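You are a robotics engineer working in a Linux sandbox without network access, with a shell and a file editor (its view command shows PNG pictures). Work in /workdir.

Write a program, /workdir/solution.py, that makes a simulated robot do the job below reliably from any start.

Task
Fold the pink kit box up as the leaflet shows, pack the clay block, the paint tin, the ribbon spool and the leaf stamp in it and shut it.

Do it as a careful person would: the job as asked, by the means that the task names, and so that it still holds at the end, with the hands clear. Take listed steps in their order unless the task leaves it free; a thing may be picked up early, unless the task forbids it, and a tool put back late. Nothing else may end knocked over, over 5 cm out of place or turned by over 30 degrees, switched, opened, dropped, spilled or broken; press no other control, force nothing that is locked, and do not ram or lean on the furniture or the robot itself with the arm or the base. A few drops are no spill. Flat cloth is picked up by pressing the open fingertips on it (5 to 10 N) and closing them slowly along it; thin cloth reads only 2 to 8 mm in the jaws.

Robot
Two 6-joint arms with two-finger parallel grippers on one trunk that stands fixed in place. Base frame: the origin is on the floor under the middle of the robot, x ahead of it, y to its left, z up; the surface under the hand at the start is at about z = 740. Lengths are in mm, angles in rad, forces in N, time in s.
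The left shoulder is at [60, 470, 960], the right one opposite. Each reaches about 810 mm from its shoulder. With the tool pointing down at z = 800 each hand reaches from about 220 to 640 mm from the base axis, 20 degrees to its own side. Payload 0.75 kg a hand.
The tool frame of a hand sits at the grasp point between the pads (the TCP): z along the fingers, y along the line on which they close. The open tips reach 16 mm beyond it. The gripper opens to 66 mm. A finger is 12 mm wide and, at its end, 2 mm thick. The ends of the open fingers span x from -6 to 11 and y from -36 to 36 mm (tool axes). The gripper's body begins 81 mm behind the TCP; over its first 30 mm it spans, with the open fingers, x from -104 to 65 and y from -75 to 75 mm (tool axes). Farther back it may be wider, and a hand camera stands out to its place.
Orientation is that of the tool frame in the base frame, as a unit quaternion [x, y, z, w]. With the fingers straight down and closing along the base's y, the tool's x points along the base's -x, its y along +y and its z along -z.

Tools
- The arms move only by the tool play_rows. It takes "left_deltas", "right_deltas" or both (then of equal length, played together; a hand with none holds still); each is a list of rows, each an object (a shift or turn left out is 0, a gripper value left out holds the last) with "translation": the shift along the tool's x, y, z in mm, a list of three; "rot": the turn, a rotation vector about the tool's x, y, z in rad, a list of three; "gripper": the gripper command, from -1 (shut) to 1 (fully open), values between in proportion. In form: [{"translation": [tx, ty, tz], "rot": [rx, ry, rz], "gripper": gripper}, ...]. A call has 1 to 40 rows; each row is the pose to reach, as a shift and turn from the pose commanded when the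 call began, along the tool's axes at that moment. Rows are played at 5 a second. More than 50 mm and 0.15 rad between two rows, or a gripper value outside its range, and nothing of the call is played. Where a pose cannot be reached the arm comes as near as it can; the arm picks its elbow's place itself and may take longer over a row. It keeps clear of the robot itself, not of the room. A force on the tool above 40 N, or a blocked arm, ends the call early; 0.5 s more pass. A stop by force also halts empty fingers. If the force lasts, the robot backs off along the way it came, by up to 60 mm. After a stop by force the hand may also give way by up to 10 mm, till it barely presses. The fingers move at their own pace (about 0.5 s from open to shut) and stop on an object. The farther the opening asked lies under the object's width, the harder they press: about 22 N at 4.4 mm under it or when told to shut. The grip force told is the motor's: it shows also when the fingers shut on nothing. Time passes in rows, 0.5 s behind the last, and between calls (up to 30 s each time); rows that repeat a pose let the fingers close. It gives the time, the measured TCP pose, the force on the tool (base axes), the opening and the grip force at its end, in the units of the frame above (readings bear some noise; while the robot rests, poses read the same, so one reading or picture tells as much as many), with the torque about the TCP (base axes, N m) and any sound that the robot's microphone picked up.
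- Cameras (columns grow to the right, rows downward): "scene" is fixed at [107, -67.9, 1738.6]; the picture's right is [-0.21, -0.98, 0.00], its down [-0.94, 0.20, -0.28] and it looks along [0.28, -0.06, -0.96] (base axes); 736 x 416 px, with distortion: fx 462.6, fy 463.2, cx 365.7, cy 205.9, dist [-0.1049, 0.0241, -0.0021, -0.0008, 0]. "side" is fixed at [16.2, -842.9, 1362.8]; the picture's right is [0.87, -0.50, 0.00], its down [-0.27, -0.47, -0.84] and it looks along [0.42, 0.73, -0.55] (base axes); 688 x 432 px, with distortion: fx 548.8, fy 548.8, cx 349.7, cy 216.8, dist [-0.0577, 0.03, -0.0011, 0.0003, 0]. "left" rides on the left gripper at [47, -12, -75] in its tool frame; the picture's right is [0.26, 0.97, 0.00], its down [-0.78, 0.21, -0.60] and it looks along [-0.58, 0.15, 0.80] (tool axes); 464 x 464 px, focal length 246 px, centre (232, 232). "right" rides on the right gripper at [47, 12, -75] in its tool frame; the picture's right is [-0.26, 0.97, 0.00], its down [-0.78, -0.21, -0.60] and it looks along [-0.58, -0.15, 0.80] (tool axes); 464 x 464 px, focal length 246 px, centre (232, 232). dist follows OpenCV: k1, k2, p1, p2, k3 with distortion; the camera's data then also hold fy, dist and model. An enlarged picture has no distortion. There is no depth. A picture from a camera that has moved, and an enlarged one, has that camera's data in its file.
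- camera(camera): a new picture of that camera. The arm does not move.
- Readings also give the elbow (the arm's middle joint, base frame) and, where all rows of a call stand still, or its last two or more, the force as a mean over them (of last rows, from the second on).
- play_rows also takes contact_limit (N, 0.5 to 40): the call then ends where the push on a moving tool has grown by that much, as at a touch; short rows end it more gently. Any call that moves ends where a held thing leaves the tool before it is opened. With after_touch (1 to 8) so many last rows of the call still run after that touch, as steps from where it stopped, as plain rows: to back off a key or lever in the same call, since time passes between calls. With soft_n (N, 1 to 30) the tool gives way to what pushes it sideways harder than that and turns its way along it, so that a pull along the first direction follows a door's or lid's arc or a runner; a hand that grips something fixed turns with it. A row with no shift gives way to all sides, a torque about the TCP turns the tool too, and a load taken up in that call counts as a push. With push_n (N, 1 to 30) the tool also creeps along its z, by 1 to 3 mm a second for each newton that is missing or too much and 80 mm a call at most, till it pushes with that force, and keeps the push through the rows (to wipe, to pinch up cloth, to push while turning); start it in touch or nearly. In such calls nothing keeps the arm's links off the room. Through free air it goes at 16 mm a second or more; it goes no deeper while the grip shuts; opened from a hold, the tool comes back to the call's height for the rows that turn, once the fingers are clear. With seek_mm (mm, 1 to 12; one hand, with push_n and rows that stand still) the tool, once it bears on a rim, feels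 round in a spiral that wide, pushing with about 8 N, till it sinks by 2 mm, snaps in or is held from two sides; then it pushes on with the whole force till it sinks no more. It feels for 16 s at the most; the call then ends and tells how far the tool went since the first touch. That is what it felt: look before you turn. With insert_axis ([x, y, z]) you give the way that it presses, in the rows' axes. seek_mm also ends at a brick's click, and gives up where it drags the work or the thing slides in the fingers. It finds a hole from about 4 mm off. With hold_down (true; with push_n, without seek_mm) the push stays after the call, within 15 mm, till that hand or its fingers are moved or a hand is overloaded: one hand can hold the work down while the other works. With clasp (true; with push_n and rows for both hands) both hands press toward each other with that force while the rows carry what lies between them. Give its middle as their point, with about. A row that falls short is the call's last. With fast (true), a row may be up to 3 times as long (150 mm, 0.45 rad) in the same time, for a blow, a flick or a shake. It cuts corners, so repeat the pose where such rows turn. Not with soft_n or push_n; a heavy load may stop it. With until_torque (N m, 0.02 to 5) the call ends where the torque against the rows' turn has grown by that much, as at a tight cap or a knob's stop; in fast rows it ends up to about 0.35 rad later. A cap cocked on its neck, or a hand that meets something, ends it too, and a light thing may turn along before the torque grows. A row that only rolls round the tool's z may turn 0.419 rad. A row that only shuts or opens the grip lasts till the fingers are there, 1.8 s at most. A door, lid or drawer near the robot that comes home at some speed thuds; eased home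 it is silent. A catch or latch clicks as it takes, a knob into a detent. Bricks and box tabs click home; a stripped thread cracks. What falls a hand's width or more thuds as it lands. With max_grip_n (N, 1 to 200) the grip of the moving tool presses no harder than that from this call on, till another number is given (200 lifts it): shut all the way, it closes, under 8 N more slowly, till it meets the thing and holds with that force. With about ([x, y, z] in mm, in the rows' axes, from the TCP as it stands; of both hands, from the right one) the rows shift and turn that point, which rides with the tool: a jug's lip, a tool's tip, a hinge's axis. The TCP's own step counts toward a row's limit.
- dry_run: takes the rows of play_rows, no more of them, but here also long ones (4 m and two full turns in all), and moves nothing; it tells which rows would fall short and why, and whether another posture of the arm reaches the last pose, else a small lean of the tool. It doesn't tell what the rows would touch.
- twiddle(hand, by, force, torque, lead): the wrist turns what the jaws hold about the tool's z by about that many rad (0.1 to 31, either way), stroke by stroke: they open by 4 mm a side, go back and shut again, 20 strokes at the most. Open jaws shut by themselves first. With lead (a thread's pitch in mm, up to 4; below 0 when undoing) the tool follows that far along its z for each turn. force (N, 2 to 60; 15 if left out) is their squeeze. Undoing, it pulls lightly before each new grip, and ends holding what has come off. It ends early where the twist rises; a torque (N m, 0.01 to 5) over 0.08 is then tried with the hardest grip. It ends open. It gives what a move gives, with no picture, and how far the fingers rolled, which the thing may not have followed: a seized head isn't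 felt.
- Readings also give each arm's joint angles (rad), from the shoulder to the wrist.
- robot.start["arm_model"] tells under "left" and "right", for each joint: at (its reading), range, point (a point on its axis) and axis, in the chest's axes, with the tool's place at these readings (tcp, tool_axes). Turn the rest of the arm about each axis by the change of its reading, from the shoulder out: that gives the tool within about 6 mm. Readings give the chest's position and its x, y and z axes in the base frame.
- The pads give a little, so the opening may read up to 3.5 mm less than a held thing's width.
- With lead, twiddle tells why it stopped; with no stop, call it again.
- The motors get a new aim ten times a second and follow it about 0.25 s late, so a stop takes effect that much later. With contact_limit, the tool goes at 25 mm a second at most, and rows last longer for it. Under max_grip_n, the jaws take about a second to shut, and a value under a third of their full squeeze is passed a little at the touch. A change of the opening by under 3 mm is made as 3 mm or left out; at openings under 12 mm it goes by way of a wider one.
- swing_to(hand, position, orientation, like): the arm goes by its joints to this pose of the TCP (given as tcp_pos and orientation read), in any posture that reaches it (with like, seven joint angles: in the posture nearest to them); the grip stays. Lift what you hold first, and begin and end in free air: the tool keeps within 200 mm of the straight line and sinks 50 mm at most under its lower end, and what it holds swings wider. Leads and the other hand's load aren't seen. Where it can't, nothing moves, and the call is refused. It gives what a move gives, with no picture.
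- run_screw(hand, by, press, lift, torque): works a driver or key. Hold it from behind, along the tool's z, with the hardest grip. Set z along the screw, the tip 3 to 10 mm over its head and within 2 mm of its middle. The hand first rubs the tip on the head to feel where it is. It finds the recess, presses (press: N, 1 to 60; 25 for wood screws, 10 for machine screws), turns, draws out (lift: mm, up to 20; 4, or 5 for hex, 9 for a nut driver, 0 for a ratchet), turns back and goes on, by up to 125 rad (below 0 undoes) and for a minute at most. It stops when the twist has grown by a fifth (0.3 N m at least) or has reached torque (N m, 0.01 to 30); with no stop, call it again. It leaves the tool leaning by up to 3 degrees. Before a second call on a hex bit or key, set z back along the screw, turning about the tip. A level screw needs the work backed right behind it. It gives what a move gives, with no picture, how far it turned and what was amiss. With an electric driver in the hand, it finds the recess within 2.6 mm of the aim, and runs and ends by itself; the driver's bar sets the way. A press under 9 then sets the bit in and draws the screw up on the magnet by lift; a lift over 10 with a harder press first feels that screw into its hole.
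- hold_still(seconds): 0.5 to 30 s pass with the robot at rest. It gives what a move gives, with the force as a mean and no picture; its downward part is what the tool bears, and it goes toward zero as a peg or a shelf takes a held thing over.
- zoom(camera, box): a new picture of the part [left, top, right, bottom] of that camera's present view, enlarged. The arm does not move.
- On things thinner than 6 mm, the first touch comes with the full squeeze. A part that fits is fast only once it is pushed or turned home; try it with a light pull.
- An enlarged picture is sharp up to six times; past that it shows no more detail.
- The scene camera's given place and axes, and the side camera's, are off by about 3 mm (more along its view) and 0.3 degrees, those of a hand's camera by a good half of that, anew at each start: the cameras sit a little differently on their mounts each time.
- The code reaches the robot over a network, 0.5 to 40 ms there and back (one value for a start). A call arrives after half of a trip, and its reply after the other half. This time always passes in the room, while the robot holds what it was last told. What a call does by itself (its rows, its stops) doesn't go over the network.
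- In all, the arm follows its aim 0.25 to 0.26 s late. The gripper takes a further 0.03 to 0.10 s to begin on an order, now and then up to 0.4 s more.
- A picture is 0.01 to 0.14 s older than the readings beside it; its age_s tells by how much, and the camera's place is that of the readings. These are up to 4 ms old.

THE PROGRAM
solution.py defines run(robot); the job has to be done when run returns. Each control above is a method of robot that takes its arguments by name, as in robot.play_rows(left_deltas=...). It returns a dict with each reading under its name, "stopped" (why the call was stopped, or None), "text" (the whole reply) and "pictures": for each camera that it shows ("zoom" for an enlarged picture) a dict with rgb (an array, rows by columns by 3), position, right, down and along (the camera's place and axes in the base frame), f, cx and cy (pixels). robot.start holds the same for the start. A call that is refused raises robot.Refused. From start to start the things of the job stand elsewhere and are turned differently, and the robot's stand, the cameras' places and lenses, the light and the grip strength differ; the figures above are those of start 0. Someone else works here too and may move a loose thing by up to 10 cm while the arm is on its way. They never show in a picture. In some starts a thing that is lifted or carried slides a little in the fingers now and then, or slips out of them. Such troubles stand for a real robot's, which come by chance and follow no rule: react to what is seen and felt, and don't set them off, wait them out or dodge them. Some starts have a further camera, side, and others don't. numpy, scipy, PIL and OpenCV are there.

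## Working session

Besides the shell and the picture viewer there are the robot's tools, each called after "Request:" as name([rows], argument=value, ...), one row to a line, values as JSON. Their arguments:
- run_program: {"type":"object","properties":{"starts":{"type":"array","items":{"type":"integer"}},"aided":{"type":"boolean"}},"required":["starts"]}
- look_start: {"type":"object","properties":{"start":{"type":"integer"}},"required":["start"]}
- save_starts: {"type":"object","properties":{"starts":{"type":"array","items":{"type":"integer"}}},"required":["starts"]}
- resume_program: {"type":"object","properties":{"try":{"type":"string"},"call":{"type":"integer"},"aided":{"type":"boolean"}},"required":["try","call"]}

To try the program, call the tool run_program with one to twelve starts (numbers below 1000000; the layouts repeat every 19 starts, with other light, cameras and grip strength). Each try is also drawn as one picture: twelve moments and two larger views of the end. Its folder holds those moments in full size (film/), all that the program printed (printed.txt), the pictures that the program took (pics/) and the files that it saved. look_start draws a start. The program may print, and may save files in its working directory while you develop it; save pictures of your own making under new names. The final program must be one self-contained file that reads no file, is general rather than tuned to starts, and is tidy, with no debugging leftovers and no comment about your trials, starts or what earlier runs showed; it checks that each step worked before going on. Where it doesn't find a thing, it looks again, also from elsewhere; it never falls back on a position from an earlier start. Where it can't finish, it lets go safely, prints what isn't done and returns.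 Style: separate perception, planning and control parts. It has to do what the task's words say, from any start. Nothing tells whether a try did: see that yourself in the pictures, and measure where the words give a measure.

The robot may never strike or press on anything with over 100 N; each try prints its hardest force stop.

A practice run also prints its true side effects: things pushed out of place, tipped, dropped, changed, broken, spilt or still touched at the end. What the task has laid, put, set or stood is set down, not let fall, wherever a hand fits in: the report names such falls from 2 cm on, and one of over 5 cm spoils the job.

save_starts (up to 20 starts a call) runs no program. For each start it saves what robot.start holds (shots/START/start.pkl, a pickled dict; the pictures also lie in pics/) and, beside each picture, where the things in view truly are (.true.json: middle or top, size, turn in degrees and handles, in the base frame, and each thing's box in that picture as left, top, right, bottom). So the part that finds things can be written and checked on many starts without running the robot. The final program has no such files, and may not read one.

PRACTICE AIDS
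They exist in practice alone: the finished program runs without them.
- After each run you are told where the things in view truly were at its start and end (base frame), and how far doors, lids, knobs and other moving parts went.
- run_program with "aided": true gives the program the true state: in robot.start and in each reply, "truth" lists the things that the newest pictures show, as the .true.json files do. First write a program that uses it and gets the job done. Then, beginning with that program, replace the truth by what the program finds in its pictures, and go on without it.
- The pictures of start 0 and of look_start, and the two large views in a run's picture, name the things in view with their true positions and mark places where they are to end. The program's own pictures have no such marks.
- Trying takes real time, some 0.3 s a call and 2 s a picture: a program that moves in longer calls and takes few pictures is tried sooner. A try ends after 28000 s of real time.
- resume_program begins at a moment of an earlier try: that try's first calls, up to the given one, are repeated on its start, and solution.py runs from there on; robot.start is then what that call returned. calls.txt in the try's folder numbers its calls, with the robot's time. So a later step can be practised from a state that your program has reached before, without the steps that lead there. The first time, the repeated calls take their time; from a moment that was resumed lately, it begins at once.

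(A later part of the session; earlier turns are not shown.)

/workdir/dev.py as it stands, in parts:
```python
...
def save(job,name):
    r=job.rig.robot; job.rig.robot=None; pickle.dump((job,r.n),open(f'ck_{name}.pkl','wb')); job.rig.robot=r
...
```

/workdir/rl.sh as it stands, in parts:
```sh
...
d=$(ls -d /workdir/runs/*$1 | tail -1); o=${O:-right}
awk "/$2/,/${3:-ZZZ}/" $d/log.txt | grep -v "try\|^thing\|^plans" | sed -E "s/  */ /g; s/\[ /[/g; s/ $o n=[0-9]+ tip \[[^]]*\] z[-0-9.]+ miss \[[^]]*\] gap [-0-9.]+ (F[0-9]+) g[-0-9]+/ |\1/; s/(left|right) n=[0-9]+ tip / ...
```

```bash
cd /workdir && f(){ awk "/^STAGE $2/,/ cpu/" runs/062_start$1/log.txt | grep -v "^thing\|^plans" | sed -E 's/  */ /g; s/\[ /[/g; s/(left|right) n=[0-9]+ tip \[[^]]*\] (z[-0-9.]+) miss/\1 \2/g; s/frontE/E/g; s/\.[0-9]([] ])/\1/g; s/ misfit/ m/' | cut -c1-140 | head -$3; }; f 5 'fear\+' 22; echo; f 0 fear- 30 | grep -v try
```

```text
STAGE fear+
pair ('left', {'along': 40, 'lean': 0, 'flip': -1, 'name': 'front ear+', 'last': 138, 'sway': 0}) ('right', {'closing': 0, 'pitch': 0, 'lean
#108 right z67 [1 0 2] gap 0 side-=64 side+=63 E-=66
#109 left z64 [0. -1 1] gap 28 side-=64 side+=63 E-=66
look left 591 0.79 sur 1 [0 -0 -0] [-0 0. 0] [-1. -0. 0 0 -0. 3] 
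#111 right z4 [-2 -1 1] gap 0 side-=64 side+=63 E-=66
#113 left z76 [-0 1 -3] gap 25 right z4 [-3 -1 1] gap 0 side-=64 side+=62 E-=66 E+=69
#114 right z73 [0 1 -0] gap 0 side-=64 side+=62 E-=66 E+=69
 try left 503 0.99 sur 0 m 309 [-2 2 0 0. 0. 0. -0. ] 
 try right 165 1 sur 2 m 316 [1 -1 0. 0. -0 0. -0. ] 
 try left 503 0.99 sur 0 m 309 [-2 2 0 0. 0. 0. -0. ] 
 try right 165 1 sur 2 m 316 [1 -1 0. 0. -0 0. -0. ] 
 try left 506 1 sur 0 m 338 [-2. 1 0 0 0. 0 -0. ] 
 try right 145 0.88 sur 1 m 268 [1 -1 0 -0. -0 -0 -0. ] 
chose True 3 {'front ear+': 1}
#117 left z170 [-0 -0 0] gap 65 side-=64 side+=62 E-=66 E+=69
#118 right z241 [1 -2 1. ] gap 66 side-=64 side+=62 E-=66 E+=69
 try scene 402 0 sur 0 m 3599 [-0 0 -0 -0 -0 0. -0] 
 try scene 422 0.95 sur 0 m 3569 [-0 0 -0 -0 -0 -0 -0] 
 try scene 422 0.95 sur 0 m 3569 [-0 0. -0 -0 -0 0 -0] 
 try scene 402 0 sur 0 m 3600 [-0 0 -0 -0 -0 0 -0] 
chose True 4 {'front ear+': 1}

STAGE fear-
pair ('right', {'along': 40, 'lean': 10, 'flip': -1, 'name': 'front ear-', 'last': 138, 'sway': 0}) ('left', {'closing': 270, 'pitch': 15, '
#88 left z64 [0 0 -0] gap 0 side-=71 side+=64
#89 right z64 [-0 0 -1] gap 28 side-=71 side+=64
look right 687 0.84 sur 0 [-0 0 0] [0 -0 0] [0. -0 -0. -0 0. ] 
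#91 left z1 [-2 3 -1] gap 0 side-=71 side+=64
#93 right z80 [-0. -1 0] gap 25 left z1 [-2 2 -1] gap 0 side-=65 side+=64 E-=66
#94 left z74 [-1 -1. 0] gap 0 side-=65 side+=64 E-=66
chose True 3 {'front ear-': 39}
#97 left z169 [-2 0. -0] gap 65 side-=65 side+=64 E-=66
#98 right z240 [1 0 0] gap 66 side-=65 side+=64 E-=66
chose True 4 {'front ear-': 40}
pair ('right', {'along': 40, 'lean': 10, 'flip': -1, 'name': 'front ear-', 'last': 138, 'sway': 0}) ('left', {'closing': 270, 'pitch': 15, '
#100 left z66 [-0 -1 1] gap 0 side-=65 side+=64 E-=66
#101 right z74 [-1 -1. -1. ] gap 28 side-=65 side+=64 E-=66
look right 655 0.95 sur 0 [-0 -0 0] [0. 0. -0.] [0 0 0. 0. 0. -0. ] 
#103 left z1 [-4. 3 -1] gap 0 side-=65 side+=64 E-=66
#104 right z81 [-0 -1 1] gap 25 left z1 [-4. 3 -1] gap 0 side-=60 side+=64 E-=84
#105 left z74 [-0 -1 0] gap 0 side-=60 side+=64 E-=83
```

```bash
cd /workdir && grep -h -B3 "POOR" runs/062_start[1346]/log.txt | grep -v try | grep "^look.*POOR\|^#" | sed -E 's/  */ /g; s/\[ /[/g; s/side-=.*//' | grep -A0 -B1 POOR | cut -c1-110 | grep -v "^--" | head -24; cat tmp/t_fit.py
```

```text
#214 left n=15 tip [317.6 292.1] z74.7 miss [-1.1 -1. -1.3] gap 0.0 
look left 523 0.54 sur 4.5 [2.2 2.7 1. ] [0. 0. -0.] [-0.2 -0.6 -0.1 10.6 0. 0.4 -0.2 -0.9 -0.3] POOR
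#232 right n=9 tip [114.3 404.9] z75.9 miss [2.4 0.6 1.4] gap 0.0 
look right 369 0.54 sur 4.1 [1.9 2.1 0.8] [0.1 -0.1 0. ] [-1.8 -2.4 -0.6] POOR
#224 right n=9 tip [120.6 401.7] z76.2 miss [1.7 1.8 1.7] gap 0.0 
look right 306 0.41 sur 2.0 [1.2 0.4 0.5] [0. -0. -0.1] [-1.8 0.1 -0.2] POOR
#234 right n=9 tip [117.5 401.2] z76.3 miss [1.3 0.4 1.8] gap 0.0 
look right 319 0.42 sur 1.5 [0.7 -0.2 0.5] [0. -0.1 -0.1] [-1. 0.7 0.1 0. ] POOR
#244 right n=9 tip [117.9 400.1] z77.1 miss [1. 1.5 2.6] gap 0.0 
look right 373 0.46 sur 1.3 [0.5 -0.3 0.6] [0. -0. -0.1] [-0.7 0.7 0. 0.4] POOR
#254 right n=9 tip [117.6 400.8] z76.6 miss [1.2 0.6 2. ] gap 0.0 
look right 342 0.44 sur 1.6 [0.6 -0.3 0.5] [0. -0. -0.1] [-0.7 0.5 0.1 4. ] POOR
#248 right n=9 tip [112.4 397.9] z77.3 miss [1.6 1.7 2.8] gap 0.0 
look right 364 0.54 sur 4.3 [1.9 1.9 0.5] [0.1 -0.1 -0.1] [-2. -3. -0.4] POOR
"""t_fit.py run:ck:pic[:folds] ... : refit and draw"""
import sys; args=sys.argv[1:]; __name__='x'; exec(open('/workdir/tmp/edges.py').read()); M.L=L=lambda *a:None
outs=[]
for a in args:
    run,ck,pic,*folds=a.split(':',3); job,_=pickle.load(open(f'/workdir/runs/{run}/ck_{ck}.pkl','rb')); b=job.scene.belief; sh=loadshot(f'/workdir/runs/{run}/pics/{pic}.png'); b.loosen('box',[3,3,1.5])
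    for k,v in (eval(folds[0]) if folds else {}).items(): b.reset(k,v,3)
    M.Fit.good=True; f=b.observe(sh); print(f.matched,round(f.share,2),round(f.surprise,1),f.values); v=b.corrected(sh); im=overlay(v,b.box)
    for x,y in v.card_edges()[0]: im[int(2*y),int(2*x)]=(255,255,0)
    outs.append(im[:640])
Image.fromarray(np.hstack(outs)).save('/tmp/e.png')
```

```bash
cd /workdir && cat tmp/edges.py | head -30; ls runs/062_start3/pics | grep "22[0-9].*png" | tr '\n' ' '; python3 tmp/t_fit.py 062_start3:roll:225_right
```

```text
import sys,json,glob
exec(open('/workdir/dev.py').read())
from PIL import Image
def loadview(p):
    d=json.load(open(p.replace('.png','.json'))); d['rgb']=np.array(Image.open(p).convert('RGB')); return View(d)
if __name__=='__main__':
    outs=[]
    for p in sys.argv[1:]:
        v=loadview(p); im=v.rgb.copy(); m=(im*0.5).astype(np.uint8); m[v.green]=(0,120,0); m[v.pink]=(200,100,160)
        e,_=v.card_edges(); e=np.clip(e.astype(int),0,im.shape[0]-1); m[e[:,1],e[:,0]]=(255,255,0); outs.append(np.vstack([im,m]))
    Image.fromarray(np.hstack(outs)).save('/tmp/e.png')
def loadshot(p):
    v=loadview(p); cam=p.split('_')[-1][:-4]
    if cam not in HANDS: return Shot(cam,v,None,v.origin)
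    m=1 if cam=='left' else -1
    A=np.column_stack([unit([.26*m,.97,0]),unit([-.78,.21*m,-.6]),unit([-.58,.15*m,.8])]); U,_,V=np.linalg.svd(v.axes@A.T); R=U@V
    tcp=v.origin-R@[47,-12*m,-75]; return Shot(cam,v,inverse(cam,tcp,R),tcp)
def overlay(view,box):
    im=cv2.resize(view.rgb,None,fx=2,fy=2,interpolation=cv2.INTER_CUBIC); fr=box.frames()
    for n,(p,_) in contour(view,box).items():
        for x,y in view.project(p@fr[n][0].T+fr[n][1]): cv2.circle(im,(int(2*x),int(2*y)),1,(0,255,255),-1)
    return imTraceback (most recent call last):
  File "/workdir/tmp/t_fit.py", line 5, in <module>
    run,ck,pic,*folds=a.split(':',3); job,_=pickle.load(open(f'/workdir/runs/{run}/ck_{ck}.pkl','rb')); b=job.scene.belief; sh=loadshot(f'/workdir/runs/{run}/pics/{pic}.png'); b.loosen('box',[3,3,1.5])
                                                                                                                               ~~~~~~~~^^^^^^^^^^^^^^^^^^^^^^^^^^^^^^^^^^^^^^^
  File "<string>", line 13, in loadshot
  File "<string>", line 5, in loadview
FileNotFoundError: [Errno 2] No such file or directory: '/workdir/runs/062_start3/pics/225_right.json'
```

```bash
cd /workdir && ls runs/062_start3/pics | grep png | tr '\n' ' ' | cut -c1-2000 | tail -c 600; echo; ls runs/062_start1/pics | grep -c png; grep -n "camera" runs/062_start3/calls.txt | tail -22 | head -8 | cut -c1-100; df -h /workdir | tail -1
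```

```text
130_left.png 131_right.png 134_scene.png 138_right.png 144_left.png 145_right.png 149_scene.png 152_left.png 158_left.png 159_right.png 162_scene.png 165_left.png 172_scene.png 175_left.png 180_left.png 184_left.png 185_right.png 189_scene.png 192_left.png 193_right.png 240_left.png 241_right.png 247_scene.png 249_left.png 254_left.png 257_left.png 259_scene.png 262_right.png 265_left.png 266_right.png 269_scene.png 272_right.png 275_left.png 276_right.png 279_scene.png 282_right.png 285_left.png 286_right.png 289_scene.png 292_right.png 295_left.png 296_right.png 299_scene.png 300_scene.png 

131
210:210 433.6 s camera
212:212 437.4 s camera
217:217 447.8 s camera
220:220 452.2 s camera
222:222 455.4 s camera
225:225 464.8 s camera
228:228 468.4 s camera
229:229 468.4 s camera
/dev/vda        252G  2.4G   79G   3% /
```

```bash
cd /workdir && python3 tmp/t_fit.py 062_start3:roll:262_right && python3 -c "
from PIL import Image; im=Image.open('/tmp/e.png'); im.resize((im.width*3//4,im.height*3//4)).save('/tmp/e.png')"
```

```text
310 0.41 1.6 [ 0.4  0.1  0.5  0.  -0.  -0.  -4.5  0.7  0.4]
```

View /tmp/e.png

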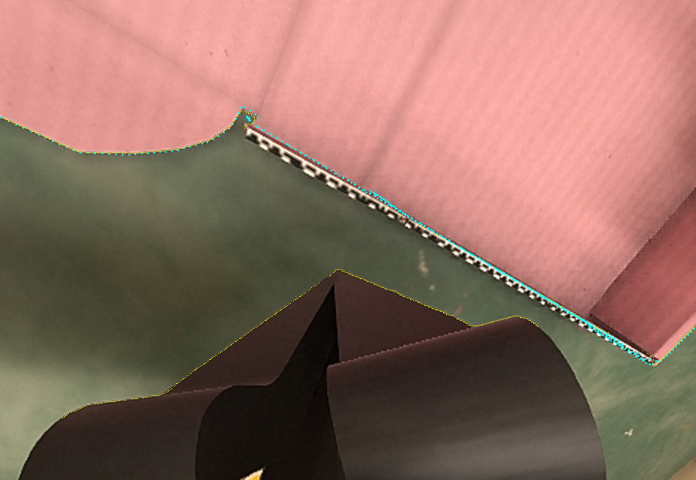

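```bash
cd /workdir && grep -h -B5 -A1 "T STOP.*force" runs/062_start6/log.txt | grep -v "try\|^thing\|^plans" | sed -E 's/  */ /g; s/\[ /[/g; s/n=([0-9]+) tip/\1/g; s/frontE/E/g; s/\.[0-9]([] ])/\1/g; s/ side-=.*//; s/.name.*\}\) \(/../' | cut -c1-170 | head -24; grep -h "force" runs/062_start6/printed.txt | head -1 | cut -c1-400
```

```text
#80 right 11 [224 360] z68 miss [0 -0 1] gap 0
#81 left 10 [229 228] z67 miss [1 -2 -1] gap 65
look left 710 0.96 sur 0 [0 -0 -0] [-0. 0 0. ] [-0 0 0. -0. ] 
#83 right 9 [221 360] z6 miss [-2 -2 1] gap 0
#84 left 10 [229 234] z6 miss [0 -1 3] gap 66 right 10 [221 360] z6 miss [-2 -2 1] gap 0
T STOP a move ended early: stopped in row 2 (right hand): the force on the tool passed its limit at 40 N (the readings are from after the stop); the commande
#85 left 18 [230. 235] z8 miss [-0 -0. 0] gap 65 right 18 [223 361] z8 miss [-0 -0 -0] gap 0
--
#95 right 11 [219. 361] z65 miss [0 2 -1] gap 0
#96 left 11 [223 227] z67 miss [-1 0 -0] gap 65
look left 672 0.95 sur 0 [0 -0 -0] [-0 0 0. ] [0. 0 -0. -0 -0. ] 
#98 right 9 [215 361] z5 miss [-2 -0 1] gap 0
#99 left 10 [223 237] z5 miss [0 -1 3] gap 66 right 10 [215 361] z5 miss [-2 -0 1] gap 0
T STOP a move ended early: stopped in row 13 (right hand): the force on the tool passed its limit at 40 N (the readings are from after the stop); the command
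#100 left 18 [215 237. ] z21 miss [-0. 0 -0] gap 65 right 18 [216 365] z8 miss [0 -0 0] gap 0
--
pair ('left', None) ('right', None)
#149 left 11 [293 291] z64 miss [2 1 -0] gap 0
#150 right 10 [121 390] z66 miss [4. 0 1] gap 0
look left 543 0.98 sur 0 [0 0 -0. ] [0. -0 0. ] [-0 -0 -0. -0. -0 -0 -0. ] 
#152 left 9 [291 290] z5 miss [1 1. 2] gap 0 right 9 [114 387] z2 miss [-2 -2 0] gap 0
T STOP a move ended early: stopped in row 10 (right hand): the force on the tool passed its limit at 40 N (the readings are from after the stop); the command
#153 left 12 [326 252] z9 miss [0 0 0] gap 0 right 12 [153 349] z3 miss [0 -0 0] gap 0
raising the left-hand wall: a move ended early: stopped in row 2 (right hand): the force on the tool passed its limit at 40 N (the readings are from after the stop); the commanded pose is now the measured one
```

```bash
cd /workdir && sed -n 1,60p src/2_vision.py; cat tmp/mc.sh; cp -r src old/src_063
```

```text
# ====================================================================== perception


class View:
    """A picture with its camera, and the pixels sorted into pink card and green table."""

    def __init__(self, picture):
        self.rgb = picture["rgb"]
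        self.origin = np.array(picture["position"], float)
        self.axes = np.column_stack([picture["right"], picture["down"], picture["along"]])
        self.focal = np.array([picture["f"], picture.get("fy") or picture["f"]])
        self.centre = np.array([picture["cx"], picture["cy"]])
        self.dist = np.zeros(5) if picture.get("dist") is None else np.array(picture["dist"], float)
        self.smooth = cv2.GaussianBlur(self.rgb.astype(np.float32), (0, 0), 0.9)
        red, green, blue = np.moveaxis(np.log(self.smooth + 3), 2, 0)
        magenta, bright = red + blue - 2 * green, self.smooth.max(2)
        self.pink = (magenta > 0.17) & (red - green > 0.2) & (bright > 50)
        self.green = (magenta < -0.14) & (red - green < 0.06) & (blue - green < -0.05) & (bright > 30)

    def hide(self, points):
        """Count the pixels of a convex body neither as card nor as table."""
        covered = np.zeros(self.pink.shape, np.uint8)
        cv2.fillConvexPoly(covered, cv2.convexHull(np.round(self.project(points)).astype(np.int32)), 1)
        self.pink, self.green = self.pink & (covered == 0), self.green & (covered == 0)

    def shifted(self, pivot, error):
        """The same picture with its camera moved by an error: a shift, and a turn about the pivot."""
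        view, R = copy.copy(self), spin(error[3:])
        view.origin, view.axes = pivot + error[:3] + R @ (self.origin - pivot), R @ self.axes
        return view

    def project(self, points):
        d = (np.asarray(points) - self.origin) @ self.axes
        xy = d[..., :2] / np.maximum(d[..., 2:], 1.0)
        if self.dist.any():
            k1, k2, p1, p2, k3 = self.dist
            x, y = xy[..., 0], xy[..., 1]
            r2 = np.minimum(x * x + y * y, 1.2)
            g = 1 + r2 * (k1 + r2 * (k2 + r2 * k3))
            xy = np.stack([x * g + 2 * p1 * x * y + p2 * (r2 + 2 * x * x),
                           y * g + p1 * (r2 + 2 * y * y) + 2 * p2 * x * y], -1)
        return self.centre + self.focal * xy

    def depth(self, points):
        return (np.asarray(points) - self.origin) @ self.axes[:, 2]

    def hit(self, pixels, z):
        """Where the rays through these pixels meet the level z."""
        xy = (np.asarray(pixels, float).reshape(-1, 2) - self.centre) / self.focal
        if self.dist.any():
            xy = cv2.undistortPoints(xy[:, None], np.eye(3), self.dist)[:, 0]
        rays = np.c_[xy, np.ones(len(xy))] @ self.axes.T
        return self.origin + rays * ((z - self.origin[2]) / np.minimum(rays[:, 2:], -1e-3))

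    def sample(self, layer, points, outside=0):
        """The values of an image layer at points of the room."""
        pixel = np.floor(self.project(points)).astype(int)
        size = np.array(layer.shape[1::-1])
        seen = np.all((pixel >= 0) & (pixel < size), -1) & (self.depth(points) > 10)
#!/bin/bash
# mc.sh "starts" stages [seed-offset] : dry runs, one line each
for s in $1; do echo $s; done | xargs -P2 -I{} bash -c "echo {} \$(OMP_NUM_THREADS=1 OPENBLAS_NUM_THREADS=1 PAR=1 Q=1 SEED=\$(( ${3:-0} ? ${3:-0}+{} : 0 )) python3 /workdir/tmp/dry.py {} $2 2>&1 | cut -c1-170 | uniq | tail -3 | tr '\n' '|')"
```

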